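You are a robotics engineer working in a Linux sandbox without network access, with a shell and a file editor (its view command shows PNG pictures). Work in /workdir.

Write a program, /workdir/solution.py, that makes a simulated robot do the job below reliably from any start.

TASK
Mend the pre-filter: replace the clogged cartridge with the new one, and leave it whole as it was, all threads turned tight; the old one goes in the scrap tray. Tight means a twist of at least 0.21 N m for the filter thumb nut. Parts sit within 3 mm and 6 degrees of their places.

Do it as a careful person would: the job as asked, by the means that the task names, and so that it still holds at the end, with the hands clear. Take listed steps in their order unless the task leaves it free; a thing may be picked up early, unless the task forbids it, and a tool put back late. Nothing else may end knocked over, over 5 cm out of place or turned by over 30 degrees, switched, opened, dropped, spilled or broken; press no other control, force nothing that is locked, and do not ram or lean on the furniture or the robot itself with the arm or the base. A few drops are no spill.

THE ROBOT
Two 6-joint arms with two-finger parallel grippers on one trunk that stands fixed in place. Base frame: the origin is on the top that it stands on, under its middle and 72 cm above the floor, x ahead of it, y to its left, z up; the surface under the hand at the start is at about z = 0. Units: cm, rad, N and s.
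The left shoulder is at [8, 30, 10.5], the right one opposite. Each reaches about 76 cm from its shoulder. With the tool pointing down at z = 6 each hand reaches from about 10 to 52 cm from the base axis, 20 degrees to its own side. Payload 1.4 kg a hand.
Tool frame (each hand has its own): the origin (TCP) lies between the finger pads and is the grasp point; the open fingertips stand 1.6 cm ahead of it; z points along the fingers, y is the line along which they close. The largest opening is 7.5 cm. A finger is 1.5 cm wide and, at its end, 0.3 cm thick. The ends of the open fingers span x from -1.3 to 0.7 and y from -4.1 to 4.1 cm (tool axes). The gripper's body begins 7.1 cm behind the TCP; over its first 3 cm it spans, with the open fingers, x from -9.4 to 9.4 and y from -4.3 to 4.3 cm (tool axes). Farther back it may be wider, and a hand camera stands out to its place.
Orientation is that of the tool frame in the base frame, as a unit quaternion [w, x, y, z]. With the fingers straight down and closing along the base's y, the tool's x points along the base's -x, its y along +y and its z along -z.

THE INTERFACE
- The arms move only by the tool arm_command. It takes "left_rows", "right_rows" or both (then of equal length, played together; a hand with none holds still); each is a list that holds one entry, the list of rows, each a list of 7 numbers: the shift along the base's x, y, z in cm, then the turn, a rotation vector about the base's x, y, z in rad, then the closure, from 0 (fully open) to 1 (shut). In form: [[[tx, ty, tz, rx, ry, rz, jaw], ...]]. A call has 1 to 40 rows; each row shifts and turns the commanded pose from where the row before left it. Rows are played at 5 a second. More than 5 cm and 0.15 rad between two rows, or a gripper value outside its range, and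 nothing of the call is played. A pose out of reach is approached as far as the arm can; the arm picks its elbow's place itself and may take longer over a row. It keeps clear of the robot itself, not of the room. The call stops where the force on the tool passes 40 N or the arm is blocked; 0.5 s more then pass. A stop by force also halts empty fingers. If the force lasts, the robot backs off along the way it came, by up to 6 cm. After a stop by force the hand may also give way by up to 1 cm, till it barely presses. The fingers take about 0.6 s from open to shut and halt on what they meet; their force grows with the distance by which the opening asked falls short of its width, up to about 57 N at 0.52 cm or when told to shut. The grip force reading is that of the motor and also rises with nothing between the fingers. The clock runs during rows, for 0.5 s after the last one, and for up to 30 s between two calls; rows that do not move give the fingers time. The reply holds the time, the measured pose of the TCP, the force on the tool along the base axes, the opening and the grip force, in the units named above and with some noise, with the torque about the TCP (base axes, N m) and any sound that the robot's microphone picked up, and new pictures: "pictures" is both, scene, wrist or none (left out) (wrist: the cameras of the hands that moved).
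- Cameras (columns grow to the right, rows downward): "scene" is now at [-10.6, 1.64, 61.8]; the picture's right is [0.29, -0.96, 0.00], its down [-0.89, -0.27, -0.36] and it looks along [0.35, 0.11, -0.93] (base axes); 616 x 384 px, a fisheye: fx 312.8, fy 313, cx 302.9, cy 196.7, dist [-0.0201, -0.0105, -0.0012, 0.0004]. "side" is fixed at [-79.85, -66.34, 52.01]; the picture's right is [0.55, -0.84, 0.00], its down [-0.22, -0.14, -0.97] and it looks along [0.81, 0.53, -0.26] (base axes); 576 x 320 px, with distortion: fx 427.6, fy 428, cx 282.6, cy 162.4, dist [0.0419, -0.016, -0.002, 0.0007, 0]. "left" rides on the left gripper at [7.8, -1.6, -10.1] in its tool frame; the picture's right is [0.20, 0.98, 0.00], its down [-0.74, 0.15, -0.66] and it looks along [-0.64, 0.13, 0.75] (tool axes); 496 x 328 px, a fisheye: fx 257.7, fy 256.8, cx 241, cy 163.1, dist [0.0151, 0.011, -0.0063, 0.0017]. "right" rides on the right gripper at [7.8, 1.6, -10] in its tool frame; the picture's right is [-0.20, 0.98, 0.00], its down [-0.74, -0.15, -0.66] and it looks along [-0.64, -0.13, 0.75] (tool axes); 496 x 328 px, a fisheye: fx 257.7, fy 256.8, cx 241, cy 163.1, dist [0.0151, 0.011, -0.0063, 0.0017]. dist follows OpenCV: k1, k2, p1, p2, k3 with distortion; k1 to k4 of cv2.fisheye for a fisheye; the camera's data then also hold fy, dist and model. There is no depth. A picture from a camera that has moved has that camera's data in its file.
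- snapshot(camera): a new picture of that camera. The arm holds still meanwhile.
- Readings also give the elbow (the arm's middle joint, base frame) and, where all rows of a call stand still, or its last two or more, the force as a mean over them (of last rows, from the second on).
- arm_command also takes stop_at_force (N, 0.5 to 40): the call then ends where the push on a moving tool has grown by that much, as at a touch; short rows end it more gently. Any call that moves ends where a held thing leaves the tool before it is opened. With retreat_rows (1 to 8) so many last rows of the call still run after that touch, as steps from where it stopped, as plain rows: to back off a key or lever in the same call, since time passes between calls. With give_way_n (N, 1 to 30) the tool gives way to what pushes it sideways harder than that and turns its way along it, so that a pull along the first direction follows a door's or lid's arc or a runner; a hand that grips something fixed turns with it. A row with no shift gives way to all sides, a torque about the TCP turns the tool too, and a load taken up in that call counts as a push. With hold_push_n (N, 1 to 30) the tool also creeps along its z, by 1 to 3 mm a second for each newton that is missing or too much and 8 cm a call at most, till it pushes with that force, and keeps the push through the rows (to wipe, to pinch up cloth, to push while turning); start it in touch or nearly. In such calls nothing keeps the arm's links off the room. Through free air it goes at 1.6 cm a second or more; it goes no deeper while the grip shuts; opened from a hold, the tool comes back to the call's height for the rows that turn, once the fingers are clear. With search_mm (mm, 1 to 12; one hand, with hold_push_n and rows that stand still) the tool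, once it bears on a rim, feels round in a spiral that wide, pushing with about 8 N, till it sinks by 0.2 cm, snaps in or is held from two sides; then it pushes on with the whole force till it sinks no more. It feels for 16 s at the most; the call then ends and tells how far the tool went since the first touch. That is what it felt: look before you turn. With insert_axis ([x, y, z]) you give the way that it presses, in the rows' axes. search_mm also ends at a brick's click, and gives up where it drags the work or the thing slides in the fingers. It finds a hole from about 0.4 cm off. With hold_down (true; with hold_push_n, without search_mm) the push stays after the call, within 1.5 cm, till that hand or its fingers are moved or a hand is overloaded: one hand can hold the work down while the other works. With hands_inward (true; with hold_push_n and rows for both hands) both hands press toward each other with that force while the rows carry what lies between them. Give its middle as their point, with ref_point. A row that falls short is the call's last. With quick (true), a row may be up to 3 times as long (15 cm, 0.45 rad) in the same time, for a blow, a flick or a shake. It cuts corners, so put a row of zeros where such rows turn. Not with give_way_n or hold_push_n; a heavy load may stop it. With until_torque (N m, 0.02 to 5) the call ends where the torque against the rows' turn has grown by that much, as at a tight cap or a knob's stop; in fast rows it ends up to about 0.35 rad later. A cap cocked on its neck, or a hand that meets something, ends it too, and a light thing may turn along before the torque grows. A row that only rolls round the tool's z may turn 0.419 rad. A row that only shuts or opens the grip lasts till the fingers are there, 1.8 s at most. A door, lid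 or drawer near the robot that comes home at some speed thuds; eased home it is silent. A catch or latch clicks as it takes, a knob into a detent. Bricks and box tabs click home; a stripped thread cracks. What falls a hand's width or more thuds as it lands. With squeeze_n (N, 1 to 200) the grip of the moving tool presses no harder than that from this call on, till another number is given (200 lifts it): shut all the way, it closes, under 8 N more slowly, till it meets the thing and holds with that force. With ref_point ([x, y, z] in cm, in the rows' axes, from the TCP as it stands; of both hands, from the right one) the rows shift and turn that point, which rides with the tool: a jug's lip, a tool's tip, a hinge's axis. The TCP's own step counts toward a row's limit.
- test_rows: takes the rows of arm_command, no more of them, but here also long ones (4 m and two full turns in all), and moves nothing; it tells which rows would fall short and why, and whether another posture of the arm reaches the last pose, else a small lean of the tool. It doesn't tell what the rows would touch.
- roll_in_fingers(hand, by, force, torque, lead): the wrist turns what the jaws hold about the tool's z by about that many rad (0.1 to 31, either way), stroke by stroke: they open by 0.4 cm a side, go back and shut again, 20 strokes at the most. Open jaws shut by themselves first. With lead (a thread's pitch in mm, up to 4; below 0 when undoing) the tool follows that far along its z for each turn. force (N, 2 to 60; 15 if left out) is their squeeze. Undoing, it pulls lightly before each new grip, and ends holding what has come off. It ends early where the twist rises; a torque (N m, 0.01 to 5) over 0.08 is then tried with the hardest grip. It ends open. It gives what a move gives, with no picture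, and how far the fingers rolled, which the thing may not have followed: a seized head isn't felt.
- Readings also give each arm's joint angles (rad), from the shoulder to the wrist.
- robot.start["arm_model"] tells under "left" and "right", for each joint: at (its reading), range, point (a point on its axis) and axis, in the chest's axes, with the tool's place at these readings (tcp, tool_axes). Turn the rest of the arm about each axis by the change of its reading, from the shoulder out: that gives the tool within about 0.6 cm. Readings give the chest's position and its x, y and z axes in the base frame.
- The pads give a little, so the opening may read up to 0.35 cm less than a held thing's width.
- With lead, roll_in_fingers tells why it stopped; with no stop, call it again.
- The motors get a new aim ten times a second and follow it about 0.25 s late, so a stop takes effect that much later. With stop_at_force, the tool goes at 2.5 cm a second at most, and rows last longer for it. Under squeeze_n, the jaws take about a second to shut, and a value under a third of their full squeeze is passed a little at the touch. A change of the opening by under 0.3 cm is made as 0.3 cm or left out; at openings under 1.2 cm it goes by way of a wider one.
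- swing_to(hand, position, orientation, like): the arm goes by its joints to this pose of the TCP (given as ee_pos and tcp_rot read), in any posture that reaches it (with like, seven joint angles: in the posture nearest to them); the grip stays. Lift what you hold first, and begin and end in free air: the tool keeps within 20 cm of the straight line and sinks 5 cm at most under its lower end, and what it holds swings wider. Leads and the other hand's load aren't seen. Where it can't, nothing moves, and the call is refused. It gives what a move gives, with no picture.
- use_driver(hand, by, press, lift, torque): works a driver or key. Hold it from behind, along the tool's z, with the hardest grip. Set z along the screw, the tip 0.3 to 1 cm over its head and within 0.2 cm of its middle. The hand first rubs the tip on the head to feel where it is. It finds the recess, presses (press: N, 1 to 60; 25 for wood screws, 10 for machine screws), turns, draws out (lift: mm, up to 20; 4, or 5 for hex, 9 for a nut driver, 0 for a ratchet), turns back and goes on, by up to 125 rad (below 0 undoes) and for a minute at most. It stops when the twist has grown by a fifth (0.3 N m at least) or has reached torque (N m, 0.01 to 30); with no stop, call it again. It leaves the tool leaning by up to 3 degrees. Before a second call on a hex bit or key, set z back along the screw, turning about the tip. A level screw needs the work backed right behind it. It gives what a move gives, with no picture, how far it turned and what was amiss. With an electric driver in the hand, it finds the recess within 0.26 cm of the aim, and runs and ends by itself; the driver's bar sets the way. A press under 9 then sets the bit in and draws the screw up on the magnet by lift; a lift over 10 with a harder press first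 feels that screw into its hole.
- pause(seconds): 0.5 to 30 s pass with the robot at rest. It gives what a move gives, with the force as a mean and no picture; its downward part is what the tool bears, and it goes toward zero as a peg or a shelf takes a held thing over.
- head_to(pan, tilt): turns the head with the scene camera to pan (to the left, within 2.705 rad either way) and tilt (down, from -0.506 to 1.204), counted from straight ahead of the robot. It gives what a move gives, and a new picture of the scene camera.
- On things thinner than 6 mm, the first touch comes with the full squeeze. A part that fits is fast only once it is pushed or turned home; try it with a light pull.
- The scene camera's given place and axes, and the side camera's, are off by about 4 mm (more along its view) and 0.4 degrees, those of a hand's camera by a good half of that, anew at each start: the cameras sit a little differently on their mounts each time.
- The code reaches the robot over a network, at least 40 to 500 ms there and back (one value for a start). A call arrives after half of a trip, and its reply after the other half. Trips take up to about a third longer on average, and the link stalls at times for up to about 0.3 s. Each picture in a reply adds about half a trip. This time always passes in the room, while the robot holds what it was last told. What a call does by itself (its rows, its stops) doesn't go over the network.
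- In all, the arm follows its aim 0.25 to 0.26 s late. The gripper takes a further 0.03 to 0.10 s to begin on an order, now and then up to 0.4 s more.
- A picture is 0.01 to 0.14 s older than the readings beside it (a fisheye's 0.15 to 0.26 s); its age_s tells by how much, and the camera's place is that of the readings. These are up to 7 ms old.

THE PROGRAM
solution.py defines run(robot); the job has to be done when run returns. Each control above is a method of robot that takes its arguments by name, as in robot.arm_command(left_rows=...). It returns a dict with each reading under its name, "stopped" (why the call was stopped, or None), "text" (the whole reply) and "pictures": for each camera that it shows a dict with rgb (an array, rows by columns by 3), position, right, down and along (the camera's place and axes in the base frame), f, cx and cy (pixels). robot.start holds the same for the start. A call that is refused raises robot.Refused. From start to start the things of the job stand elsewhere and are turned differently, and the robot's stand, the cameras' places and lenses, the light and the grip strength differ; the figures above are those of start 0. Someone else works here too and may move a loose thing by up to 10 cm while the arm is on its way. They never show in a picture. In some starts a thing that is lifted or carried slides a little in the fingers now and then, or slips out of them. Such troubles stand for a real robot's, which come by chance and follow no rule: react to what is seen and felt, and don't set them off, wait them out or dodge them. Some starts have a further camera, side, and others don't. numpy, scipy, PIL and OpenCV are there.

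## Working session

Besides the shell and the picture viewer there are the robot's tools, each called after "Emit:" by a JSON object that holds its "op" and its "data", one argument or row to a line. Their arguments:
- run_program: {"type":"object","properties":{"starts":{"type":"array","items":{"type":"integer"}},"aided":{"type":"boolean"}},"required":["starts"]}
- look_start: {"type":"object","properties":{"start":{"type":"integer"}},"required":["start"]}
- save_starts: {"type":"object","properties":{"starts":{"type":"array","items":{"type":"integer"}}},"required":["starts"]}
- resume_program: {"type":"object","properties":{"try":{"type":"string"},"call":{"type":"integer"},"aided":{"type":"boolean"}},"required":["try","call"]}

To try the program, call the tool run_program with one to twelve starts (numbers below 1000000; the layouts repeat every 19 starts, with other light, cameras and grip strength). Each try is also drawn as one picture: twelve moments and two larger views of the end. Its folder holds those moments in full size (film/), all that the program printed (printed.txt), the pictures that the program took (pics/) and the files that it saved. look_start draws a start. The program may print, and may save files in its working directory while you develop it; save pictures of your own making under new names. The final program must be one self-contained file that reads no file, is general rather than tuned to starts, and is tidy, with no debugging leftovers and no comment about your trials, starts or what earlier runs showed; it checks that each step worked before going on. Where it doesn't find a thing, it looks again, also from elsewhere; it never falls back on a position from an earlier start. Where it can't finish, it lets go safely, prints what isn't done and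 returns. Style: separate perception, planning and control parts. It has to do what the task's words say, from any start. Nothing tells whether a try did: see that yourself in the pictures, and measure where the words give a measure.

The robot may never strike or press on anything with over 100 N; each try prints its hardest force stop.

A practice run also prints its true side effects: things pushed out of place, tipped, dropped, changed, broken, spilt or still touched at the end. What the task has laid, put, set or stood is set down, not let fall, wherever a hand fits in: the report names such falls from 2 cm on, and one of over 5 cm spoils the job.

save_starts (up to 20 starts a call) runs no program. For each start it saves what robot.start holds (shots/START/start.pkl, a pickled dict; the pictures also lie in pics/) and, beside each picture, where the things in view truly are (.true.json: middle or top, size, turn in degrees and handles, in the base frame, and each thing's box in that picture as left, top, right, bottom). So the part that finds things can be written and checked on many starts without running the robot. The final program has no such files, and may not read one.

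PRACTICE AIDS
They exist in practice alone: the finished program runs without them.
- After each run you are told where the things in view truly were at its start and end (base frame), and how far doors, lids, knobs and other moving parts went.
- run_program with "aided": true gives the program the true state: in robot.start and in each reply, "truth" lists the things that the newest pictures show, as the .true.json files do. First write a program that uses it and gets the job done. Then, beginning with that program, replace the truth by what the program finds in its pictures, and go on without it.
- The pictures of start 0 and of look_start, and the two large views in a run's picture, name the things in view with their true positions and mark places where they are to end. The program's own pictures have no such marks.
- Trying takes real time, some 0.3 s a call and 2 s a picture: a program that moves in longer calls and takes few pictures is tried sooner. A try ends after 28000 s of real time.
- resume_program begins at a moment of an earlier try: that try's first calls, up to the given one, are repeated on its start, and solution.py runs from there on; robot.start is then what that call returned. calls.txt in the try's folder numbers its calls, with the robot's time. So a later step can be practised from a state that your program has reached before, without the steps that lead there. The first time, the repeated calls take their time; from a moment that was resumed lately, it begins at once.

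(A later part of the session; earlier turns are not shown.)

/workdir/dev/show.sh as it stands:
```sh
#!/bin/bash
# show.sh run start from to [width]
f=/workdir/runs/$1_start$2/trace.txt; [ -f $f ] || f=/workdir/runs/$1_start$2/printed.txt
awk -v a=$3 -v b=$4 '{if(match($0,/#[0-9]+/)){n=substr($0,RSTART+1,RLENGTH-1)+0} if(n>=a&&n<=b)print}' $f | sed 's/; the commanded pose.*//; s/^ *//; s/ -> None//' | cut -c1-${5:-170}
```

```bash
cd /workdir; cat src/70_job.py
```

```text
# =============================================================================
# The job
# =============================================================================

class Stop(NamedTuple):
    """Where a part is taken or left: the place of its underside, and the lift that frees it."""
    at: np.ndarray
    lift: float


class Awkward(Trouble):
    """No grip serves both where a part is and where it is to go."""


class Job:
    ATTEMPTS = 4
    HEAD_TILT = 1.2
    HOVER = 0.7                # a part waits so far over its gate, and is pressed as far on
    CLEAR = ROD_TOP + 0.8      # a part whose underside is so high is off the rod
    TIGHT = 0.30               # N m beyond the wrist's friction; 0.21 is asked for

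    def __init__(self, robot):
        self.robot = robot
        self.table = TableMap()
        self.arms = [Arm(robot, side, self.table) for side in ("left", "right")]
        self.arm = self.model = None
        self.base = self.scrap_tray = None
        self.stack = [OLD, SEAL, BARREL, COVER, NUT, CAP]
        self.loose = {}        # poses of the parts that stand on the table
        self.held = None
        self.grasp = None      # pose of the held part in the tool's frame
        self.undone = 0.0      # angle by which the thumb nut is undone

    def steps(self):
        yield "find the filter and the trays", self.survey
        yield "calibrate the arm", self.calibrate
        yield "take off the cap", partial(self.stow, CAP)
        yield "take off the thumb nut", self.take_off_nut
        for part in (COVER, BARREL, SEAL):
            yield f"take off the {part.name}", partial(self.stow, part)
        yield "put the clogged cartridge in the scrap tray", self.discard
        for part in (NEW, SEAL, BARREL, COVER, LOOSE_NUT):
            yield f"put on the {part.name}", partial(self.mount, part)
        yield "tighten the thumb nut", self.screw_down
        yield "put on the cap", partial(self.mount, CAP)
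        yield "check the filter", self.check

    def attempt(self, step):
        """Do a step; after a failure, free the hand and try it again."""
        for count in range(1, self.ATTEMPTS + 1):
            try:
                if count > 1:
                    self.recover()
                return step()
            except (Trouble, self.robot.Refused):
                if count == self.ATTEMPTS:
                    raise

    # ---- looking ------------------------------------------------------------

    @property
    def safe_height(self):
        if self.held:
            return max(SAFE_HEIGHT + self.held.grip, ROD_TOP + 0.6 + self.held.hang)
        return SAFE_HEIGHT + FINGER_REACH

    @property
    def held_pose(self):
        return self.arm.pose.then(self.grasp)

    @property
    def blockers(self):
        return [((replace(self.held.drum, solid=True),), self.held_pose)] if self.held else []

    def map_table(self, reply):
        limbs = [ball for arm in self.arms for ball in arm.model.limbs(arm.angles)]
        self.table.add(reply["pictures"]["scene"], limbs)

    def head_views(self):
        """Add pictures to the map, with the arms at different bearings; yields these."""
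        self.map_table(self.robot.snapshot(camera="scene"))
        yield None
        for arm in self.arms:
            arm.resync()
        for outward, pan in ((0.0, 0.0), (PARKED, 0.0), (-0.8, 0.4), (PARKED, -0.4)):
            for arm in self.arms:
                self.park(arm, outward)
            self.map_table(self.robot.head_to(pan=pan, tilt=self.HEAD_TILT))
            yield outward

    def survey(self):
        """Find the things with the head camera; the arms move until they hide none."""
        base = blue_tray = scrap_tray = None
        robot_feet = [np.zeros(3)] + [arm.model.foot for arm in self.arms]
        for outward in self.head_views():
            base = best_of([base, self.table.find_filter(self.stack)])
            taken = robot_feet + ([base.pose.at] if base else [])
            scrap_tray = best_of([scrap_tray, self.table.find_scrap_tray(taken)])
            blue_tray = base and self.table.find_blue_tray(base.pose.at)
            if blue_tray is not None and scrap_tray and outward == PARKED:
                break
        else:
            raise Trouble("the filter and its two trays are not all in sight")
        self.base, self.scrap_tray = (upright(fit.pose.at * FLAT, fit.pose.yaw)
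                                      for fit in (base, scrap_tray))
        self.loose[NEW] = Pose(blue_tray + BLUE_FLOOR * UP)
        self.arm = choose_arm(self.arms, self.base.at, (blue_tray, self.scrap_tray.at))
        self.model = self.arm.model

    def roomiest(self, poses, point, opening):
        """Tool poses for work at a point, those that keep clear of other things first."""
        things = [(drum, self.base.at) for drum in FILTER_BULK]
        things += [(part.drum, pose.at) for part, pose in self.loose.items()]
        things.append((ARM_FOOT, self.model.foot))
        things = [thing for thing in things if norm((thing[1] - point) * FLAT) > 2]
        return sorted(filter(None, poses),
                      key=lambda pose: int(crowding(self.table, things, pose, opening) / 0.7))

    def look(self, point, height, pitch=0.0, aside=(-1.0, 0.0), turns=TURNS):
        """A picture of a point, or None if the arm cannot get a view of it."""
        views = [vantage(self.model, point, height, turn, pitch, aside) for turn in turns]
        for pose in self.roomiest(views, point, self.arm.width):
            way = self.arm.route(pose, self.safe_height)
            if self.arm.allows(way):
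                self.arm.follow(way)
                return self.arm.picture(self.shoot())
        return None

    def shoot(self):
        data = self.arm.shoot()
        if self.arm.wood is None:
            self.arm.wood = 1.0
            self.arm.wood = self.arm.picture(data).colour(self.table.wood_near(self.base.at, 25))
        return data

    def search(self, name, guess, view, see):
        """Measure a thing from its own view; if it has been moved, look round for it."""
        for _ in range(4):
            picture = view(guess.at)
            pose = picture and see(picture, guess=guess, radius=NEAR)
            if pose:
                return pose
            pose = picture and see(picture, guess=guess, radius=FAR)
            for point in lookouts(self.model, guess.at):
                if pose:
                    break
                picture = self.look(point, self.safe_height + 3)
                pose = picture and see(picture, guess=guess, radius=FAR)
            if not pose:
                break
            guess = pose.moved((guess.at[2] - pose.at[2]) * UP)
        raise Trouble(f"the {name} was not found")

    def calibrate(self):
        """Correct the arm's model from views of the filter."""
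        def see(picture, guess, radius):
            fit = see_landmark(picture, self.stack, guess, radius + 2)
            return fit and upright(fit.pose.at * FLAT, fit.pose.yaw)

        def view(point):
            return self.look(point + COVER_MIDDLE * UP, 20.5, 0.2)

        landmark, sightings = self.base.at, []
        self.base = self.search("filter", self.base, view, see)
        for height, turn, pitch, aside in CALIBRATION_VIEWS:
            if not self.look(self.base.at + COVER_MIDDLE * UP, height, pitch, aside, [turn]):
                continue
            self.model.fit_mount(self.arm.data, self.arm.width, self.arm.wood)
            picture = self.arm.picture(self.arm.data)
            fit = see_landmark(picture, self.stack, self.base, NEAR)
            if fit:
                sightings.append(self.model.sighting(self.arm.angles, picture, fit, COVER_MIDDLE))
                place, misfit = self.model.calibrate(sightings, landmark)
                self.base = upright(place, fit.pose.yaw)
        if len(sightings) < 5 or misfit > 0.22:
            raise Trouble("the views of the filter do not agree")

    def view_filter(self, point):
        aside = (-2.0, self.held.drum.radius + 3.0 if self.held else 0.0)
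        return self.look(point + COVER_MIDDLE * UP, self.safe_height, aside=aside)

    def locate_filter(self):
        """Measure the filter anew; unless it has moved, the earlier measures still count.

        Past a tall part in the hand, the view only tells whether it has moved.
        """
        def see(picture, **where):
            return see_filter(picture, self.stack, blockers=self.blockers, **where)

        seen = self.search("filter", self.base, self.view_filter, see)
        weight, error = (0.0, 1.0) if self.held and self.held.tall else (0.4, 0.45)
        self.base = self.base.toward(seen, weight if norm(seen.at - self.base.at) < error else 1.0)

    def locate_part(self, part):
        height = max(10.5, part.height + 5)
        self.loose[part] = self.search(
            part.name, self.loose[part],
            lambda point: self.look(point + part.height / 2 * UP, height, aside=(0.0, 0.0)),
            partial(see_part, part=part, unsure=0.6 if part is NEW else 0.15))

    def locate_scrap_tray(self):
        self.scrap_tray = self.search(
            "scrap tray", self.scrap_tray,
            lambda point: self.look(point, self.safe_height, aside=(0.0, 0.0)),
            lambda picture, **where: see_scrap_tray(picture, blockers=self.blockers, **where))

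    def measure_grasp(self, unsure):
        """Look at the held part, whose depth in the fingers is known to within `unsure`."""
        picture = self.arm.picture(self.arm.shoot(), between_fingers=self.held is not BARREL)
        pose = see_held(picture, self.held, self.held_pose, unsure)
        if pose:
            self.grasp = self.arm.pose.inverse().then(pose)

    # ---- carrying -----------------------------------------------------------

    def park(self, arm, outward=PARKED):
        bearing = outward if arm.side == "left" else -outward
        arm.follow(arm.route(parking(arm.model, bearing), SAFE_HEIGHT + FINGER_REACH))

    def on_rod(self, part):
        return Stop(self.base.at + part.seat * UP, self.CLEAR - part.seat)

    def free_spot(self, part):
        self.map_table(self.robot.snapshot(camera="scene"))
        return Stop(choose_spot(self.model, self.table, part, self.base.at, self.loose), 3.0)

    def in_scrap_tray(self, farther):
        outward = heading(self.model.bearing(self.scrap_tray.at))
        return Stop(self.scrap_tray.at * FLAT + farther * outward + SCRAP_FLOOR * UP, 3.0)

    def stance(self, part, stop, pitch):
        """A yaw at which the tool can work at a stop with that pitch, or None."""
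        bearing = self.model.bearing(stop.at)
        poses = [Pose(stop.at + part.grip * UP, tool_axes(bearing + turn, pitch)) for turn in TURNS]
        for low in self.roomiest(poses, stop.at, part.opening):
            high, pressed = low.moved(stop.lift * UP), low.moved(-2 * UP - 0.6 * heading(bearing))
            if (reachable(self.model, (low, high.moved(0.5 * UP))) and self.arm.allows(
                    self.arm.route(high, self.safe_height) + straight(high, pressed))):
                return bearing + wrap(tool_yaw(low.axes) - bearing)
        return None

    def grip_axes(self, part, source, target, pitches):
        """The first of these grips that serves at both stops."""
        for pitch in pitches:
            if self.stance(part, target, pitch) is not None:
                yaw = self.stance(part, source, pitch)
                if yaw is not None:
                    return tool_axes(yaw, pitch)
        raise Awkward(f"the arm cannot carry the {part.name} to its place")

    def holding(self, point, yaw):
        """The tool's pose that has the held part upright at a point."""
        return upright(point, yaw).then(self.grasp.inverse())

    def holding_yaw(self, stop):
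        yaw = self.stance(self.held, stop, tool_pitch(self.grasp.axes.T))
        if yaw is None:
            raise Trouble(f"the arm cannot bring the {self.held.name} to its place")
        return yaw

    def reach_down(self, part, goal):
        """From a view of a part to the pose that takes it; whether the hand got there."""
        arm = self.arm
        arm.follow(arm.route(goal.moved((2.5 if part.tall else 1.0) * UP)), part.opening)
        arm.move(goal, step=0.3)
        arm.settle(goal, 0.12, tries=4, upright=1.0)
        return -part.leeway < arm.pose.at[2] - goal.at[2] < 0.35

    def pick(self, part, target, pitches=None):
        """Take a part from the rod or the table, with a grip that suits its target."""
        for _ in range(3):
            if part in self.stack:
                self.locate_filter()
                source, grip = self.on_rod(part), part.grip
            else:
                self.locate_part(part)
                source, grip = Stop(self.loose[part].at, 3.0), part.grip - 0.15
            axes = self.grip_axes(part, source, target,
                                  pitches or PITCHES[PITCHES.index(part.pitch):])
            goal = Pose(source.at + grip * UP - part.bite * axes[:, 2] * FLAT, axes)
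            if self.take(part, source, goal):
                return
        raise Trouble(f"the fingers missed the {part.name}")

    def take(self, part, source, goal):
        """Shut the fingers at a pose and lift the part; whether they got it."""
        if not self.reach_down(part, goal):
            return False
        self.arm.shut(part.squeeze)
        if abs(self.arm.width - part.width) > 0.45:
            self.arm.open(part.opening)
            return False
        self.lift(part, source, goal)
        return True

    def lift(self, part, source, goal):
        arm, tool = self.arm, self.arm.pose
        pose = upright(source.at, tool_yaw(tool.axes))
        middle = pose.inner(tool.at)[1] * pose.axes[:, 1]
        self.held, self.grasp = part, tool.inverse().then(pose.moved(middle))
        arm.load = arm.width
        if part in self.stack:
            self.stack.remove(part)
        self.loose.pop(part, None)
        lifted = goal.moved(source.lift * UP)
        start = tool.toward(lifted, min(1.0, 2.0 / source.lift))
        arm.follow(straight(tool, start, 0.4) + straight(start, lifted, 1.0), free=False)
        if lifted.at[2] - arm.pose.at[2] > 0.7 and arm.push < -6:
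            arm.move(tool, step=0.3, free=False)
            self.release()
            raise Stuck(f"the {part.name} is stuck")

    def release(self):
        part, pose = self.held, self.held_pose
        self.arm.relax()
        self.arm.open(part.opening)
        self.held = None
        if norm((pose.at - self.base.at) * FLAT) < 1.0:
            self.stack.append(part)
        else:
            self.loose[part] = Pose(pose.at * (1, 1, abs(pose.at[2]) < 0.45))
        self.arm.move(raised_to(self.model, self.arm.pose, pose.at[2] + part.height + 3.5))

    def set_down(self, stop):
        arm = self.arm
        hover = self.holding(stop.at + 1.6 * UP, self.holding_yaw(stop))
        arm.follow(arm.route(hover, self.safe_height))
        if not arm.feel(hover, 3.6, 0.4):
            raise Trouble(f"nothing bears the {self.held.name}")
        self.release()

    def stow(self, part):
        if part in self.stack:
            spot = self.free_spot(part)
            self.pick(part, spot)
            self.set_down(spot)

    def discarded(self):
        room = SCRAP_TRAY.width / 2 - CARTRIDGE.radius
        return (OLD in self.loose
                and np.abs(self.scrap_tray.inner(self.loose[OLD].at)[:2]).max() < room)

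    def discard(self):
        if not self.discarded():
            self.pick(OLD, self.in_scrap_tray(0.0))
            self.locate_scrap_tray()
            self.set_down(self.in_scrap_tray(-1.5))
        self.locate_scrap_tray()
        if not self.discarded():
            raise Trouble("the clogged cartridge is not in the scrap tray")

    def recover(self):
        """Free the hand: set down what it holds, or note where it has lost it."""
        arm, part = self.arm, self.held
        if arm is None:
            return
        arm.relax()
        last = self.held_pose.at if part else None
        over_rod = part and norm((last - self.base.at) * FLAT) < 1.5
        if arm.load:
            if over_rod and last[2] < self.CLEAR:
                arm.move(arm.goal.moved((self.CLEAR - last[2]) * UP), step=0.5, free=False)
            self.set_down(self.free_spot(part))
            return
        arm.open(part.opening if part else max(arm.width + 2, NUT.opening))
        if part:
            self.held = None
            self.loose[part] = Pose(last * FLAT)
            if over_rod and (last[2] < ROD_TOP or self.sits_on_rod(part)):
                del self.loose[part]
                self.stack.append(part)

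    def sits_on_rod(self, part):
        picture = self.view_filter(self.base.at)
        return picture and see_part(picture, part, self.base.moved(part.seat * UP), 0.5, 0.3)

    # ---- assembling ---------------------------------------------------------

    def right_cover(self):
        """See that the cover lies right side up, which it may not after a fall."""
        for _ in range(4):
            self.locate_part(COVER)
            if not shows_spigot(self.arm.picture(self.arm.data), self.loose[COVER]):
                return
            self.loose[COVER] = Pose(self.loose[COVER].at * FLAT - COVER.drum.bottom * UP)
            self.locate_part(COVER)
            self.turn_over()
        raise Trouble("the cover stays upside down")

    def turn_over(self):
        """Stand the upturned cover on its edge, take it anew from above and tip it on."""
        arm, lying, spot = self.arm, Stop(self.loose[COVER].at * FLAT, 3.0), self.free_spot(COVER)
        yaw = self.stance(COVER, lying, -0.7)
        if yaw is None:
            raise Trouble("the hand cannot lean over the cover")
        axes = tool_axes(yaw, -0.7)
        if not self.take(COVER, lying, Pose(lying.at + 0.15 * UP - axes @ FINGER_TIP[1], axes)):
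            return
        self.grasp = self.grasp.then(COVER_ON_EDGE)
        self.set_down(spot)
        standing, yaw = Stop(self.loose[COVER].at, 0.7), tool_yaw(arm.pose.axes)
        if self.take(COVER, standing, Pose(standing.at + 3.3 * UP, tool_axes(yaw))):
            tipped = Pose(arm.goal.at, tool_axes(yaw, 0.65))
            arm.move(tipped)
            arm.feel(tipped, 2.0, 0.4)
            self.release()

    def fetch(self, part):
        """Take a loose part for the rod; one that stands awkwardly is first moved."""
        if part is COVER:
            self.right_cover()
        try:
            self.pick(part, self.on_rod(part))
        except Awkward:
            spot = self.free_spot(part)
            self.pick(part, spot, PITCHES + INWARD_PITCHES)
            self.set_down(spot)
            self.pick(part, self.on_rod(part))

    def mount(self, part):
        if part.tall:
            self.locate_filter()
        self.fetch(part)
        if part is BARREL:
            self.measure_grasp(0.1)
        self.locate_filter()
        self.arm.heard = ""
        yaw = self.holding_yaw(self.on_rod(part))
        self.find_hole(yaw, self.gauge(yaw))
        self.slide_down()
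        if part is CAP:
            self.press_home()
        self.base = self.base.moved(0.3 * (self.held_pose.at - self.base.at) * FLAT)
        self.release()

    @property
    def level(self):
        """Height of the held part over its gate."""
        return self.held_pose.at[2] - self.held.gate

    def waiting(self, yaw):
        """The tool's pose that has the held part just over its gate."""
        return self.holding(self.base.at + (self.held.gate + self.HOVER) * UP, yaw)

    def gauge(self, yaw):
        """Rest the held part on its gate, beside its hole; gives the hand's drift on the way."""
        arm, part = self.arm, self.held
        over = self.holding(self.base.at + self.CLEAR * UP, yaw)
        arm.follow(arm.route(over))
        if arm.feel(over, self.CLEAR - part.gate - self.HOVER, 1.0) and self.level > 1.2:
            raise Trouble(f"something is in the way of the {part.name}")
        arm.trim(self.waiting(yaw))
        for side in (1, -1):
            aim = self.waiting(yaw).moved(0.35 * side * heading(yaw + np.pi / 2))
            arm.peck(aim, 2 * self.HOVER + 0.2)
            if self.level > -0.55:
                drift = (arm.pose.at - aim.at) * FLAT
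                self.regauge()
                return drift
        raise Trouble(f"the {part.name} does not touch the filter")

    def regauge(self):
        """The held part rests on its gate, which tells how deep it lies in the fingers."""
        arm = self.arm
        self.grasp = arm.pose.inverse().then(self.held_pose.moved(-self.level * UP))
        arm.move(arm.goal.moved((arm.pose.at[2] + self.HOVER - arm.goal.at[2]) * UP),
                 step=0.4, free=False)
        if self.held is not BARREL:
            self.measure_grasp(0.03)

    def find_hole(self, yaw, drift):
        """Try the likeliest places in turn till the held part sinks through its gate."""
        arm, misses = self.arm, []
        for _ in range(26):
            centred = self.waiting(yaw)
            probe = next_probe([miss - centred.at for miss in misses], yaw, self.held.scatter)
            aim = centred.moved(probe - drift)
            arm.peck(aim, 2 * self.HOVER)
            if self.level < -0.3:
                return
            misses.append(arm.pose.at)
            if norm((arm.pose.at - centred.at - probe) * FLAT) > 0.15:
                misses.append(centred.at + probe)
            drift = (drift + (arm.pose.at - aim.at) * FLAT) / 2
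            if self.level > 0.25:
                self.regauge()
                misses = []
        raise Trouble(f"the {self.held.name} does not go onto the rod")

    def slide_down(self):
        """Lower the held part to its seat; where it catches, work it about till it sinks."""
        arm, part, line = self.arm, self.held, self.arm.goal
        for offsets in sweep_patterns(tool_yaw(line.axes)):
            arm.feel(arm.goal, arm.goal.then(self.grasp).at[2] - part.seat + 0.5, 1.2)
            if self.held_pose.at[2] < part.seat + 0.35:
                return
            arm.rub(line.moved((arm.pose.at[2] - line.at[2]) * UP), offsets)
        raise Trouble(f"the {part.name} does not reach its seat")

    def press_home(self):
        arm, touching = self.arm, self.arm.goal
        for depth in np.arange(0.2, 1.9, 0.3):
            snapped = "snap" in arm.heard
            arm.move(touching.moved(-depth * UP), step=0.15, free=False)
            if snapped:
                return
        if "snap" not in arm.heard:
            raise Trouble("the cap did not snap on")

    # ---- the thumb nut ------------------------------------------------------

    def nut_point(self, further=0.0):
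        """Where the TCP goes to turn the nut, once it is undone by that angle more."""
        rise = np.clip(self.undone + further, 0, FULL_THREAD) * THREAD_PITCH / (2 * np.pi)
        return self.base.at + (NUT.seat + rise + 1.85) * UP

    def reach_nut(self):
        """Put the open fingers round the nut; gives their yaw and its limits."""
        self.locate_filter()
        point, bearing = self.nut_point(), self.model.bearing(self.base.at)
        yaw = self.stance(NUT, Stop(point - NUT.grip * UP, 0.5), 0.0)
        if yaw is None or not self.reach_down(NUT, Pose(point, tool_axes(yaw))):
            raise Trouble("the hand cannot stand upright over the thumb nut")
        limits = []
        for sign in (-1, 1):
            ends = bearing + sign * np.arange(1.75, sign * (yaw - bearing), -0.2)
            ways = ((end, roll(point, yaw, end + sign * 0.08)) for end in ends)
            limits.append(next((end for end, way in ways if reachable(self.model, way)
                                and self.arm.allows(way)), yaw))
        if limits[1] - limits[0] < 0.8:
            raise Trouble("there is no room to turn the thumb nut")
        return yaw, *limits

    def check_nut_grip(self):
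        if abs(self.arm.width - NUT.width) > 0.45:
            raise Trouble("the fingers missed the thumb nut")

    def unscrew(self):
        yaw, low, high = self.reach_nut()
        while self.undone < 1.12 * FULL_THREAD:
            point, end = self.nut_point(), self.nut_point(high - low)
            self.arm.stroke(roll(point, yaw, low), roll(point, low, high, end[2] - point[2]),
                            NUT.opening, 15 if self.undone else 30)
            self.check_nut_grip()
            yaw, self.undone = high, self.undone + high - low
        self.arm.open(NUT.opening)
        self.stack[-1], self.undone = LOOSE_NUT, FULL_THREAD

    def take_off_nut(self):
        if NUT in self.stack:
            self.unscrew()
        try:
            self.stow(LOOSE_NUT)
        except Stuck:
            self.stack[-1], self.undone = NUT, FULL_THREAD / 2
            raise

    def screw_down(self):
        arm = self.arm
        yaw, low, high = self.reach_nut()
        middle, slack_tries = (low + high) / 2, 0
        while self.undone > -FULL_THREAD and slack_tries < 4:
            point, end = self.nut_point(), self.nut_point(low - high)
            pace = 0.38 if self.undone > 2 * np.pi else 0.13
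            arm.stroke(roll(point, yaw, high),
                       roll(point - 0.1 * UP, high, low, end[2] - point[2], pace),
                       NUT.opening, 18, until_torque=0.15)
            yaw = middle + wrap(tool_yaw(arm.pose.axes) - middle)
            self.undone -= high - yaw
            if not arm.stopped:
                self.check_nut_grip()
                continue
            tight, yaw = self.tighten(yaw, middle + 0.35)
            if tight:
                arm.relax()
                arm.open(NUT.opening)
                self.stack[-1] = NUT
                return
            self.undone, slack_tries = self.undone - 0.7, slack_tries + 1
        raise Trouble("the thumb nut does not get tight")

    def tighten(self, yaw, first):
        """Turn on in small steps till the twist is high enough; gives that and the yaw.

        The hand presses down meanwhile, so that the filter does not turn along.
        """
        arm, point = self.arm, self.nut_point()

        def twist_at(yaw, press):
            arm.follow([Pose(point - press * UP, tool_axes(yaw))] * 2, free=False)
            return arm.twist

        arm.stroke(roll(point, yaw, first), [], NUT.opening)
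        arm.settle(Pose(point, tool_axes(first)), 0.08, tries=3, upright=1.0)
        yaws = first - 0.025 * np.arange(1, 32)
        friction = np.mean([twist_at(yaw, 0.0) for yaw in yaws[:5]][1:])
        arm.shut(50)
        twists = []
        for yaw in yaws[5:]:
            twists.append(twist_at(yaw, 0.45) - friction)
            if len(twists) > 2 and np.mean(twists[-3:]) > self.TIGHT:
                return True, yaw
        return False, yaw

    # ---- the end ------------------------------------------------------------

    def check(self):
        self.locate_filter()
        for part in (COVER, CAP):
            if not self.sits_on_rod(part):
                raise Trouble(f"the {part.name} is not seen in its place")

    def leave(self):
        """Set down what the hand still holds, and take the hand away."""
        if self.arm:
            self.recover()
            self.park(self.arm)


def run(robot):
    job = Job(robot)
    steps = list(job.steps())
    for index, (name, step) in enumerate(steps):
        try:
            job.attempt(step)
        except (Trouble, robot.Refused) as trouble:
            print(f"Could not {name}: {trouble}.")
            print("Not done:", "; ".join(name for name, _ in steps[index:]))
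            break
    else:
        print("The filter is whole and tight, with the new cartridge in it.")
    try:
        job.attempt(job.leave)
    except (Trouble, robot.Refused) as trouble:
        print(f"The hand could not be taken away: {trouble}.")
```

```bash
cd /workdir; grep -n '>>' runs/025_start45/trace.txt | head; dev/show.sh 025 45 135 200 220 | grep -v test_rows
```

```text
75:>> upset (0, [10.0, -52.9, 0.8]) False t 323.2
79:>> righted (0, [10.0, -52.9, 0.8]) t 327.7
88:>> upset (0, [10.0, -52.9, 0.8]) False t 352.5
92:>> righted (0, [10.0, -52.9, 0.8]) t 357.0
#136 fit r2.5 d [-0.05 -0.02  0.04] s0.92 n114
#136 t=268.5 locate_filter  [18.46 -4.11  0.  ] true [18.2 -4.3  0. ]
grip cover pitch 0.10 turn 0.00 from [18.46 -4.11  9.6 ] to [  9.9  -52.65   0.  ]
#141 t=273.0 settle [18.41 -4.22 12.15] 0.12 err [-0.66 -0.   -0.79]
#142 t=274.9 shut 30.00 w 5.68
#143 t=277.7 pick cover ([  9.9  -52.65   0.  ] 3.00) [ 0.15 -0.    2.45] w 5.68
#151 t=294.5 feel [  9.88 -52.56   4.06] 3.60 0.40 -> True moved [ -0.04  -0.39 -15.17] F [1.0, -0.6, 8.1] w 5.68
#154 t=298.0 release  ['clo', 'sea', 'bar'] [  9.9  -52.68   0.08]
#157 fit r2.5 d [-0.04 -0.11 -0.09] s0.91 n71
#157 t=302.8 locate_part cover [  9.87 -52.8   -0.01] vs truth(rel) [-3.96 -0.86 -0.08] mm tilt 0
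== #158 t=302.8 turn_over 
#158 t=302.8 snapshot  taken
#165 t=315.1 settle [ 10.31 -52.89   1.73] 0.12 err [-0.96  0.22  5.53]
#168 fit r2.5 d [ 0.01  0.01 -0.03] s0.92 n72
#168 t=323.2 locate_part cover [  9.87 -52.78  -0.03] vs truth(rel) [-3.87 -0.75 -0.34] mm tilt 0
#168 t=323.2 shows_spigot  [  9.87 -52.78  -0.03] -> False 
>> upset (0, [10.0, -52.9, 0.8]) False t 323.2
#171 fit r2.5 d [ 0.02 -0.01 -0.04] s0.92 n72
#171 t=327.7 locate_part cover [  9.9  -52.79  -0.07] vs truth(rel) [-3.65 -0.84 -0.73] mm tilt 0
#171 t=327.7 shows_spigot  [  9.9  -52.79  -0.07] -> False 
>> righted (0, [10.0, -52.9, 0.8]) t 327.7
#174 fit r2.5 d [-0.02 -0.02  0.03] s0.94 n71
#174 t=332.1 locate_part cover [  9.88 -52.82  -0.04] vs truth(rel) [-3.85 -1.05 -0.44] mm tilt 0
== #175 t=332.1 turn_over 
#175 t=332.1 snapshot  taken
#182 t=344.5 settle [ 10.32 -52.91   1.73] 0.12 err [-1.18  0.58  5.39]
#185 fit r2.5 d [-0.01  0.06  0.03] s0.90 n73
#185 t=352.5 locate_part cover [  9.87 -52.75  -0.01] vs truth(rel) [-3.93 -0.41 -0.14] mm tilt 0
#185 t=352.5 shows_spigot  [  9.87 -52.75  -0.01] -> False 
>> upset (0, [10.0, -52.9, 0.8]) False t 352.5
#188 fit r2.5 d [ 0.   -0.03 -0.01] s0.89 n72
#188 t=357.0 locate_part cover [  9.87 -52.78  -0.03] vs truth(rel) [-3.88 -0.68 -0.27] mm tilt 0
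#188 t=357.0 shows_spigot  [  9.87 -52.78  -0.03] -> False 
>> righted (0, [10.0, -52.9, 0.8]) t 357.0
== #189 t=357.0 mount cover
#191 fit r2.5 d [-0.01 -0.01 -0.02] s0.91 n72
#191 t=361.4 locate_part cover [  9.86 -52.79  -0.05] vs truth(rel) [-3.99 -0.81 -0.45] mm tilt 0
#191 t=361.4 shows_spigot  [  9.86 -52.79  -0.05] -> False 
#194 fit r2.5 d [0.01 0.02 0.03] s0.91 n72
#194 t=365.9 locate_part cover [  9.87 -52.77  -0.01] vs truth(rel) [-3.89 -0.6  -0.12] mm tilt 0
grip cover pitch 0.10 turn 0.80 from [  9.87 -52.77  -0.01] to [18.46 -4.11  9.6 ]
#200 t=373.6 settle [  9.77 -52.7    2.39] 0.12 err [-0.29 -0.7  -0.51]
```

```bash
cd /workdir; cat src/60_arm.py; cat src/10_base.py src/25_parts.py
```

```text
# =============================================================================
# Control: one arm
# =============================================================================

class Slipped(Trouble):
    """The held part has left the fingers."""


class Stuck(Trouble):
    """A part does not come off."""


class Arm:
    """Moves a soft arm to true poses, leading each joint by its friction."""

    FRICTION = np.array([6, 10, 16, 11, 8, 7]) * 1e-3
    WRIST_LAG = np.array([0, 0, 0, 0.09, 0.09, 0.09])
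    SAGGING = np.array([0, 1, 1, 1, 0, 0])
    ROW_TIME = 0.2
    TOUCH = 3.5                # friction alone reads as less of a push

    def __init__(self, robot, side, table):
        self.robot, self.side, self.table = robot, side, table
        self.model = ArmModel(robot.start, side)
        self.reply = robot.start
        self.read = self.model.angles_of(robot.start)
        self.planned = self.read           # where the last move was to end
        self.command = self.model.as_read(self.read)
        self.friction = self.FRICTION.copy()
        self.play, self.lead, self.bias = np.zeros((3, 6))
        self.jaw = 0.0
        self.load = None       # width of what the fingers hold
        self.wood = None       # the table's colour in the hand camera
        self.data = None       # its latest picture
        self.stopped = None
        self.heard = ""

    @property
    def angles(self):
        return self.read - self.play

    @property
    def pose(self):
        return self.model.pose(self.angles)

    @property
    def goal(self):
        return self.model.pose(self.planned)

    @property
    def width(self):
        return self.reply[self.side + "_grip_width"]

    @property
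    def twist(self):
        return self.reply[self.side + "_ft_torque"][2]

    @property
    def push(self):
        return self.reply[self.side + "_contact_force"][2]

    def _take(self, reply, way=()):
        """Keep the readings, and track where each joint lies in its backlash."""
        read = self.model.angles_of(reply)
        play = np.clip(self.play + read - self.read, -BACKLASH, BACKLASH)
        if len(way) > 2:
            driven = self.play
            for step in np.diff(way, axis=0):
                driven = np.clip(driven + step, -BACKLASH, BACKLASH)
            play = np.where(np.ptp(way, axis=0) > 0.008, driven, play)
        self.reply, self.read, self.play = reply, read, play
        self.heard += "".join(line for line in reply["text"].splitlines()
                              if line.startswith("heard"))

    def _rows(self, aims, longest=(4.8, 0.145)):
        """Rows from the last command through (pose as read, jaw) aims, and where they end.

        The robot rounds each row, so the rows are rounded here and the rest carried on.
        """
        rows, last = [], self.command
        for pose, jaw in aims:
            sizes = norm(pose.at - last.at), norm(rotvec(pose.axes @ last.axes.T))
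            for left in range(max(1, int(np.ceil(np.divide(sizes, longest).max()))), 0, -1):
                shift = np.round((pose.at - last.at) / left, 2)
                turn = np.round(rotvec(pose.axes @ last.axes.T) / left, 3)
                rows.append(np.r_[shift, turn, jaw].tolist())
                last = Pose(last.at + shift, rot(turn) @ last.axes)
        return rows, last

    def _send(self, aims, way=(), **options):
        rows, end = self._rows(aims, (14, 0.44)) if options.get("quick") else self._rows(aims)
        for first in range(0, len(rows), 40):
            reply = self.robot.arm_command(
                **{self.side + "_rows": [rows[first:first + 40]]}, **options)
            short = "as far as the arm can" in reply["text"]
            if reply["stopped"] or short:
                break
        self.command, self.jaw = end, aims[-1][1]
        self.planned = way[-1] if len(way) else self.planned
        self.stopped = reply["stopped"]
        self._take(reply, () if self.stopped or short else way)
        if self.stopped or short:
            self.resync()
        if self.load and self.width < self.load - 0.6:
            self.load = None
            raise Slipped("the part slipped out of the fingers")
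        if short:
            raise Trouble("the arm cannot get there")
        if self.stopped and "until_torque" not in options:
            raise Trouble(f"the arm was stopped: {self.stopped}")

    def resync(self):
        """Make the command what the arm reads, so that it is known again."""
        self.command, self.lead = self.model.as_read(self.read), np.zeros(6)
        x, y, z, w = Rotation.from_matrix(self.command.axes).as_quat().tolist()
        try:
            self._take(self.robot.swing_to(hand=self.side, position=self.command.at.tolist(),
                                           orientation=[w, x, y, z]))
        except self.robot.Refused:
            pass
        self.planned = self.angles

    def _joint_way(self, poses):
        way = [self.planned]
        for pose in poses:
            way.append(self.model.solve(pose, way[-1])[0])
        return np.array(way)

    def _aims(self, way, jaw):
        """Aims that make the joints follow a way, ahead by friction and lag."""
        aims = []
        speeds = np.vstack([way[2:] - way[:-2], np.zeros(6)]) / (2 * self.ROW_TIME)
        for step, angles, speed in zip(np.diff(way, axis=0), way[1:], speeds):
            self.lead = np.clip(self.lead + step / 0.0015, -1, 1)
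            ahead = self.bias + self.lead * (self.friction + BACKLASH) + speed * self.WRIST_LAG
            aims.append((self.model.as_read(self.model.clipped(angles + ahead)), jaw))
        return aims

    def follow(self, poses, opening=None, free=True):
        """Go through true poses, one a row; in free air the joints' errors are learnt."""
        way = self._joint_way(poses)
        self._send(self._aims(way, self.jaw if opening is None else self._jaw(opening)), way)
        if free:
            error = (np.abs(way[-1] - way[0]) > 0.01) * np.clip(way[-1] - self.angles, -0.01, 0.01)
            self.bias = self.bias + 0.25 * error
            self.friction = np.clip(self.friction + 0.1 * error * self.lead,
                                    0.3 * self.FRICTION, 2.5 * self.FRICTION)

    def move(self, goal, step=2.5, **options):
        self.follow(straight(self.goal, goal, step), **options)

    def route(self, goal, height=None):
        """A way to a pose that keeps to a height, or to the present one."""
        return route(self.model, self.table, self.goal, goal, height or self.goal.at[2])

    def feel(self, start, depth, stride):
        """Go down from a pose in short legs; whether something held the tool back."""
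        first = lag = max(self.pose.at[2] - start.at[2], 0.1)
        for leg in legs(depth, stride):
            goal = start.moved(-leg * UP)
            self.move(goal, step=max(0.2, stride / 4), free=False)
            before, lag = max(lag, 0.1), self.pose.at[2] - goal.at[2]
            if self.push > self.TOUCH and lag > min(before + max(0.2, 0.3 * stride), first + 0.7):
                return True
        return False

    def peck(self, top, depth):
        """Go up to a pose and then down by `depth`, each joint always from the same side."""
        up = straight(self.goal, self.goal.moved((top.at[2] - self.goal.at[2]) * UP), 0.5)
        way = self._joint_way([*up, top, *straight(top, top.moved(-depth * UP), 0.3)])
        rising, falling = np.split(way, [len(up) + 1])
        wound = falling[0] - np.where(falling[-1] < falling[0] - 0.002, -0.012, 0.012)
        way = np.vstack([rising, wound, wound, falling[0], falling])
        self._send(self._aims(way, self.jaw), way)

    def rub(self, resting, offsets):
        """Lift off a resting pose to an offset, and sweep on with a light push till it sinks."""
        self.move(resting.moved(offsets[0] + 0.2 * UP), step=0.3, free=False)
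        for offset in offsets[1:]:
            self.move(resting.moved(offset - 0.3 * UP), step=0.1, free=False)
            if self.pose.at[2] < resting.at[2] - 0.15:
                break

    def trim(self, pose):
        """Come down to a pose in free air, and make up for all that the joints are off there."""
        self.peck(pose.moved(0.4 * UP), 0.4)
        self.bias = self.bias + self.SAGGING * np.clip(self.planned - self.angles, -0.02, 0.02)

    def allows(self, poses):
        """Whether the arm can follow these poses and keep clear of the robot."""
        way = self._joint_way(poses)[1:]
        way = way[np.unique(np.linspace(0, len(way) - 1, 38).round().astype(int))]
        rows, _ = self._rows([(self.model.as_read(angles), 0.0) for angles in way], (99, 9))
        try:
            reply = self.robot.test_rows(**{self.side + "_rows": [rows]})
        except self.robot.Refused:
            return False
        return "would fall short" not in reply["text"]

    def settle(self, goal, tolerance=0.06, tries=5, upright=0.3):
        """Creep up to a nearby pose, joint by joint; height counts by `upright`."""
        share, last = np.full(6, 0.8), np.zeros(6)
        for _ in range(tries):
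            if norm((goal.at - self.pose.at) * (1, 1, upright)) < tolerance:
                break
            error = self.model.solve(goal, self.angles)[0] - self.angles
            moving = np.abs(error) > 0.0012
            self.lead = np.sign(error) * moving
            share, last = np.where(moving & (self.lead == last), share + 0.15, 0.8), self.lead
            ahead = np.where(moving, error + self.lead * (share * self.friction + BACKLASH),
                             self.play)
            self._send([(self.model.as_read(self.angles + self.bias + ahead), self.jaw)])
            self.planned = self.angles

    def relax(self):
        """Stop pressing on whatever the tool touches."""
        self.lead = np.zeros(6)
        self._send([(self.model.as_read(self.read + self.bias), self.jaw)])
        self.planned = self.angles

    @staticmethod
    def _jaw(opening):
        return float(np.clip(1 - opening / 7.5, 0, 1))

    def open(self, opening):
        self.load = None
        self._send([(self.command, self._jaw(opening))] * 2)

    def shut(self, force):
        self._send([(self.command, 1.0)] * 2, squeeze_n=force)

    def stroke(self, back, forth, opening, force=None, **options):
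        """Open and follow the poses `back`, then shut and follow the poses `forth`."""
        way, jaw = self._joint_way(back), self._jaw(opening)
        self._send([(self.command, jaw)] + self._aims(way, jaw), way, quick=True)
        if forth:
            self._send([(self.command, 1.0)], squeeze_n=force)
            way = self._joint_way(forth)
            self._send(self._aims(way, 1.0), way, quick=True, **options)

    def shoot(self):
        self._send([(self.command, self.jaw)], pictures="wrist")
        self.data = self.reply["pictures"][self.side]
        return self.data

    def picture(self, data, between_fingers=False):
        """A hand picture, less what the fingers hide (of things between them, or beyond)."""
        tool = self.pose
        picture = Picture(data, tool.then(self.model.mount), self.wood)
        fingers = Fingers(self.width, np.zeros(3))
        corners = (FINGER_TIP[2:] + FINGER_ROOT if between_fingers
                   else FINGER_TIP + FINGER_ROOT + FINGER_BACK)
        for side in (-1, 1):
            picture.hide(tool.outer(fingers.corners(corners, side)), 1 if between_fingers else 2)
        picture.hide(tool.outer(HAND_BODY))
        return picture

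"""Replace the clogged cartridge of a water pre-filter with one arm.

The filter is a stack on a threaded rod: cartridge, seal, barrel, cover, thumb
nut and cap.  The head camera maps the table, the hand camera calibrates the
arm on the filter, and every part is then measured where it stands and again in
the fingers.  Lengths are in cm, angles in rad, forces in N.
"""

from dataclasses import dataclass, replace
from functools import partial
from typing import NamedTuple

import cv2
import numpy as np
from scipy import ndimage
from scipy.optimize import least_squares
from scipy.spatial.transform import Rotation

# =============================================================================
# Geometry
# =============================================================================

UP = np.array([0.0, 0.0, 1.0])
FLAT = np.array([1.0, 1.0, 0.0])
norm = np.linalg.norm


class Trouble(Exception):
    """A step could not be done."""


def rot(vector):
    return cv2.Rodrigues(np.asarray(vector, float))[0]


def rotvec(matrix):
    return Rotation.from_matrix(matrix).as_rotvec()


def wrap(angle):
    return (angle + np.pi) % (2 * np.pi) - np.pi


def unit(vectors):
    return vectors / (norm(vectors, axis=-1, keepdims=True) + 1e-12)


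def heading(angle):
    """Level unit vector(s) at that angle from the x axis."""
    return np.stack([np.cos(angle), np.sin(angle), np.zeros_like(angle)], -1)


def ring(radius):
    return radius * heading(np.arange(24) * np.pi / 12)


def grid(radius, step):
    """Level offsets that fill a disc."""
    ticks = np.arange(-int(radius / step), int(radius / step) + 1) * step
    points = np.stack(np.meshgrid(ticks, ticks, [0.0]), -1).reshape(-1, 3)
    return points[norm(points, axis=1) <= radius + 1e-9]


def tool_axes(yaw, pitch=0.0):
    """Fingers down, leaning outward by pitch in the direction yaw."""
    return rot(yaw * UP) @ rot([0, -pitch, 0]) @ np.diag([-1.0, 1.0, -1.0])


def tool_yaw(axes):
    return np.arctan2(-axes[0, 1], axes[1, 1])


def tool_pitch(axes):
    return np.arctan2(-axes[2, 0], -axes[2, 2])


class Pose(NamedTuple):
    at: np.ndarray
    axes: np.ndarray = np.eye(3)

    def outer(self, points):
        """From this frame into the one that it is given in."""
        return np.asarray(points) @ self.axes.T + self.at

    def inner(self, points):
        return (np.asarray(points) - self.at) @ self.axes

    def then(self, other):
        return Pose(self.outer(other.at), self.axes @ other.axes)

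    def inverse(self):
        return Pose(-self.at @ self.axes, self.axes.T)

    def moved(self, shift):
        return Pose(self.at + shift, self.axes)

    def nudged(self, step):
        """Shifted by step[:3] and turned by step[3:], in its own axes."""
        return self.then(Pose(step[:3], rot(step[3:])))

    def toward(self, other, share):
        turn = rotvec(other.axes @ self.axes.T)
        return Pose(self.at + share * (other.at - self.at),
                    rot(share * turn) @ self.axes)

    @property
    def yaw(self):
        return np.arctan2(self.axes[1, 0], self.axes[0, 0])

    @property
    def tilt(self):
        return np.arccos(np.clip(self.axes[2, 2], -1, 1))


def upright(point, yaw):
    return Pose(point, rot(yaw * UP))


def tool_reading(reply, side):
    w, x, y, z = reply[side + "_tcp_rot"]
    return Pose(np.array(reply[side + "_ee_pos"], float),
                Rotation.from_quat([x, y, z, w]).as_matrix())


def camera_reading(data):
    axes = np.array([data["right"], data["down"], data["along"]], float).T
    return Pose(np.array(data["position"], float),
                Rotation.from_matrix(axes).as_matrix())


# =============================================================================
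# The things of the job
# =============================================================================

ROD_TOP = 13.1
FINGER_REACH = 1.6             # the fingertips stand this far beyond the TCP


@dataclass(frozen=True)
class Part:
    """A part of the stack; its frame stands in the middle of its underside."""
    name: str
    drum: Drum
    height: float
    seat: float                # height of its underside in the whole filter
    gate: float                # height at which it can catch on the way down
    grip: float                # height of the TCP above its underside
    width: float               # as the fingers read it
    opening: float
    pitch: float               # least lean of the tool that holds it
    tint: tuple                # range of blue over red on its top
    clarity: float = 0.55      # least share of its outline that shows
    squeeze: float = 30.0
    scatter: tuple = (0.16, 0.12)      # of its hole, across and along the line of the grip
    rim: Rim = None

    @property
    def shape(self):
        return (self.rim or self.drum,)

    @property
    def tall(self):
        return self.height > 3

    @property
    def hang(self):
        """How far below the TCP it reaches at the most, after a slide in the fingers."""
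        return self.height + FINGER_REACH

    @property
    def bite(self):
        """How far beyond the TCP the fingers meet it."""
        return 0.0 if self.tall else 1.2

    @property
    def leeway(self):
        """How much lower than planned the fingers may take it."""
        return 0.9 if self.tall else 0.2

    @property
    def top_ring(self):
        """Points on its top face."""
        radius = (self.rim.radius + self.rim.bore) / 2 if self.rim else 0.65 * self.drum.radius
        return ring(radius) + self.height * UP


CARTRIDGE = Drum(1.79, 0.0, 6.0, ANY, lid=True)
CAP = Part("cap", Drum(0.865, 0.0, 1.34, BLUE), 1.7, 12.4, ROD_TOP,
           2.05, 1.7, 4.0, 0.0, (2.0, 99))
NUT = Part("thumb nut", Drum(1.42, 0.1, 1.0, BRASS), 1.2, 11.1, ROD_TOP,
           2.0, 2.85, 4.6, 0.0, (0, 0.9))
COVER = Part("cover", Drum(2.85, 0.62, 1.51, BLUE), 1.5, 9.6, 12.46,
             2.55, 5.6, 7.5, 0.0, (1.9, 99))
BARREL = Part("barrel", Drum(2.8, 0.0, 7.2, solid=False), 7.2, 3.0, 3.5,
              6.2, 5.4, 7.5, 0.25, (0.8, 2.4), 0.45, 50.0, (0.24, 0.14), Rim(2.8, 2.5, 7.2))
SEAL = Part("seal", Drum(1.9, 0.0, 1.05, DARK), 1.1, 9.0, ROD_TOP,
            2.05, 3.6, 6.0, 0.0, (1.1, 3.2), squeeze=16.0)
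OLD = Part("clogged cartridge", CARTRIDGE, 6.0, 3.0, ROD_TOP,
           5.2, 3.35, 6.0, 0.25, (0, 1.25), 0.4)
NEW = Part("new cartridge", CARTRIDGE, 6.0, 3.0, ROD_TOP,
           4.8, 3.35, 6.0, 0.2, (1.25, 3.2), 0.45)

LOOSE_NUT = replace(NUT, seat=11.7)    # where its thread begins
THREAD_PITCH = 0.1
FULL_THREAD = 2 * np.pi * (LOOSE_NUT.seat - NUT.seat) / THREAD_PITCH
COVER_MIDDLE = 10.5
COVER_ON_EDGE = Pose(np.array([-2.85, 0.0, 0.45]), rot([0, 1.54, 0]))    # in the upturned cover
ROD = Drum(0.3, 3.0, ROD_TOP - 0.1, ANY)
BLOCK = Plate(9.63, 7.3, 2.87, GREY)
SCRAP_TRAY = Plate(11.9, 11.9, 2.45, GREY)
SCRAP_FLOOR = 0.4
FILTER_BULK = (Drum(6.5, 0.0, 3.0), Drum(3.0, 0.0, CAP.seat + CAP.height))
ARM_FOOT = Drum(5.5, 0.0, 14.0)
BLUE_TRAY_WIDTH = 10.0
BLUE_FLOOR = 0.5


def filter_shape(stack):
    """The filter's base with these parts on its rod."""
    pieces = [BLOCK]
    for part in stack:
        drum = part.drum.raised(part.seat)
        if part is BARREL:
            pieces.append(replace(drum, solid=COVER in stack))
        elif part.seat >= COVER.seat or (COVER not in stack
                                         and (part is SEAL or BARREL not in stack)):
            pieces.append(drum)
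    if not stack:
        pieces.append(ROD)
    return tuple(pieces)
```

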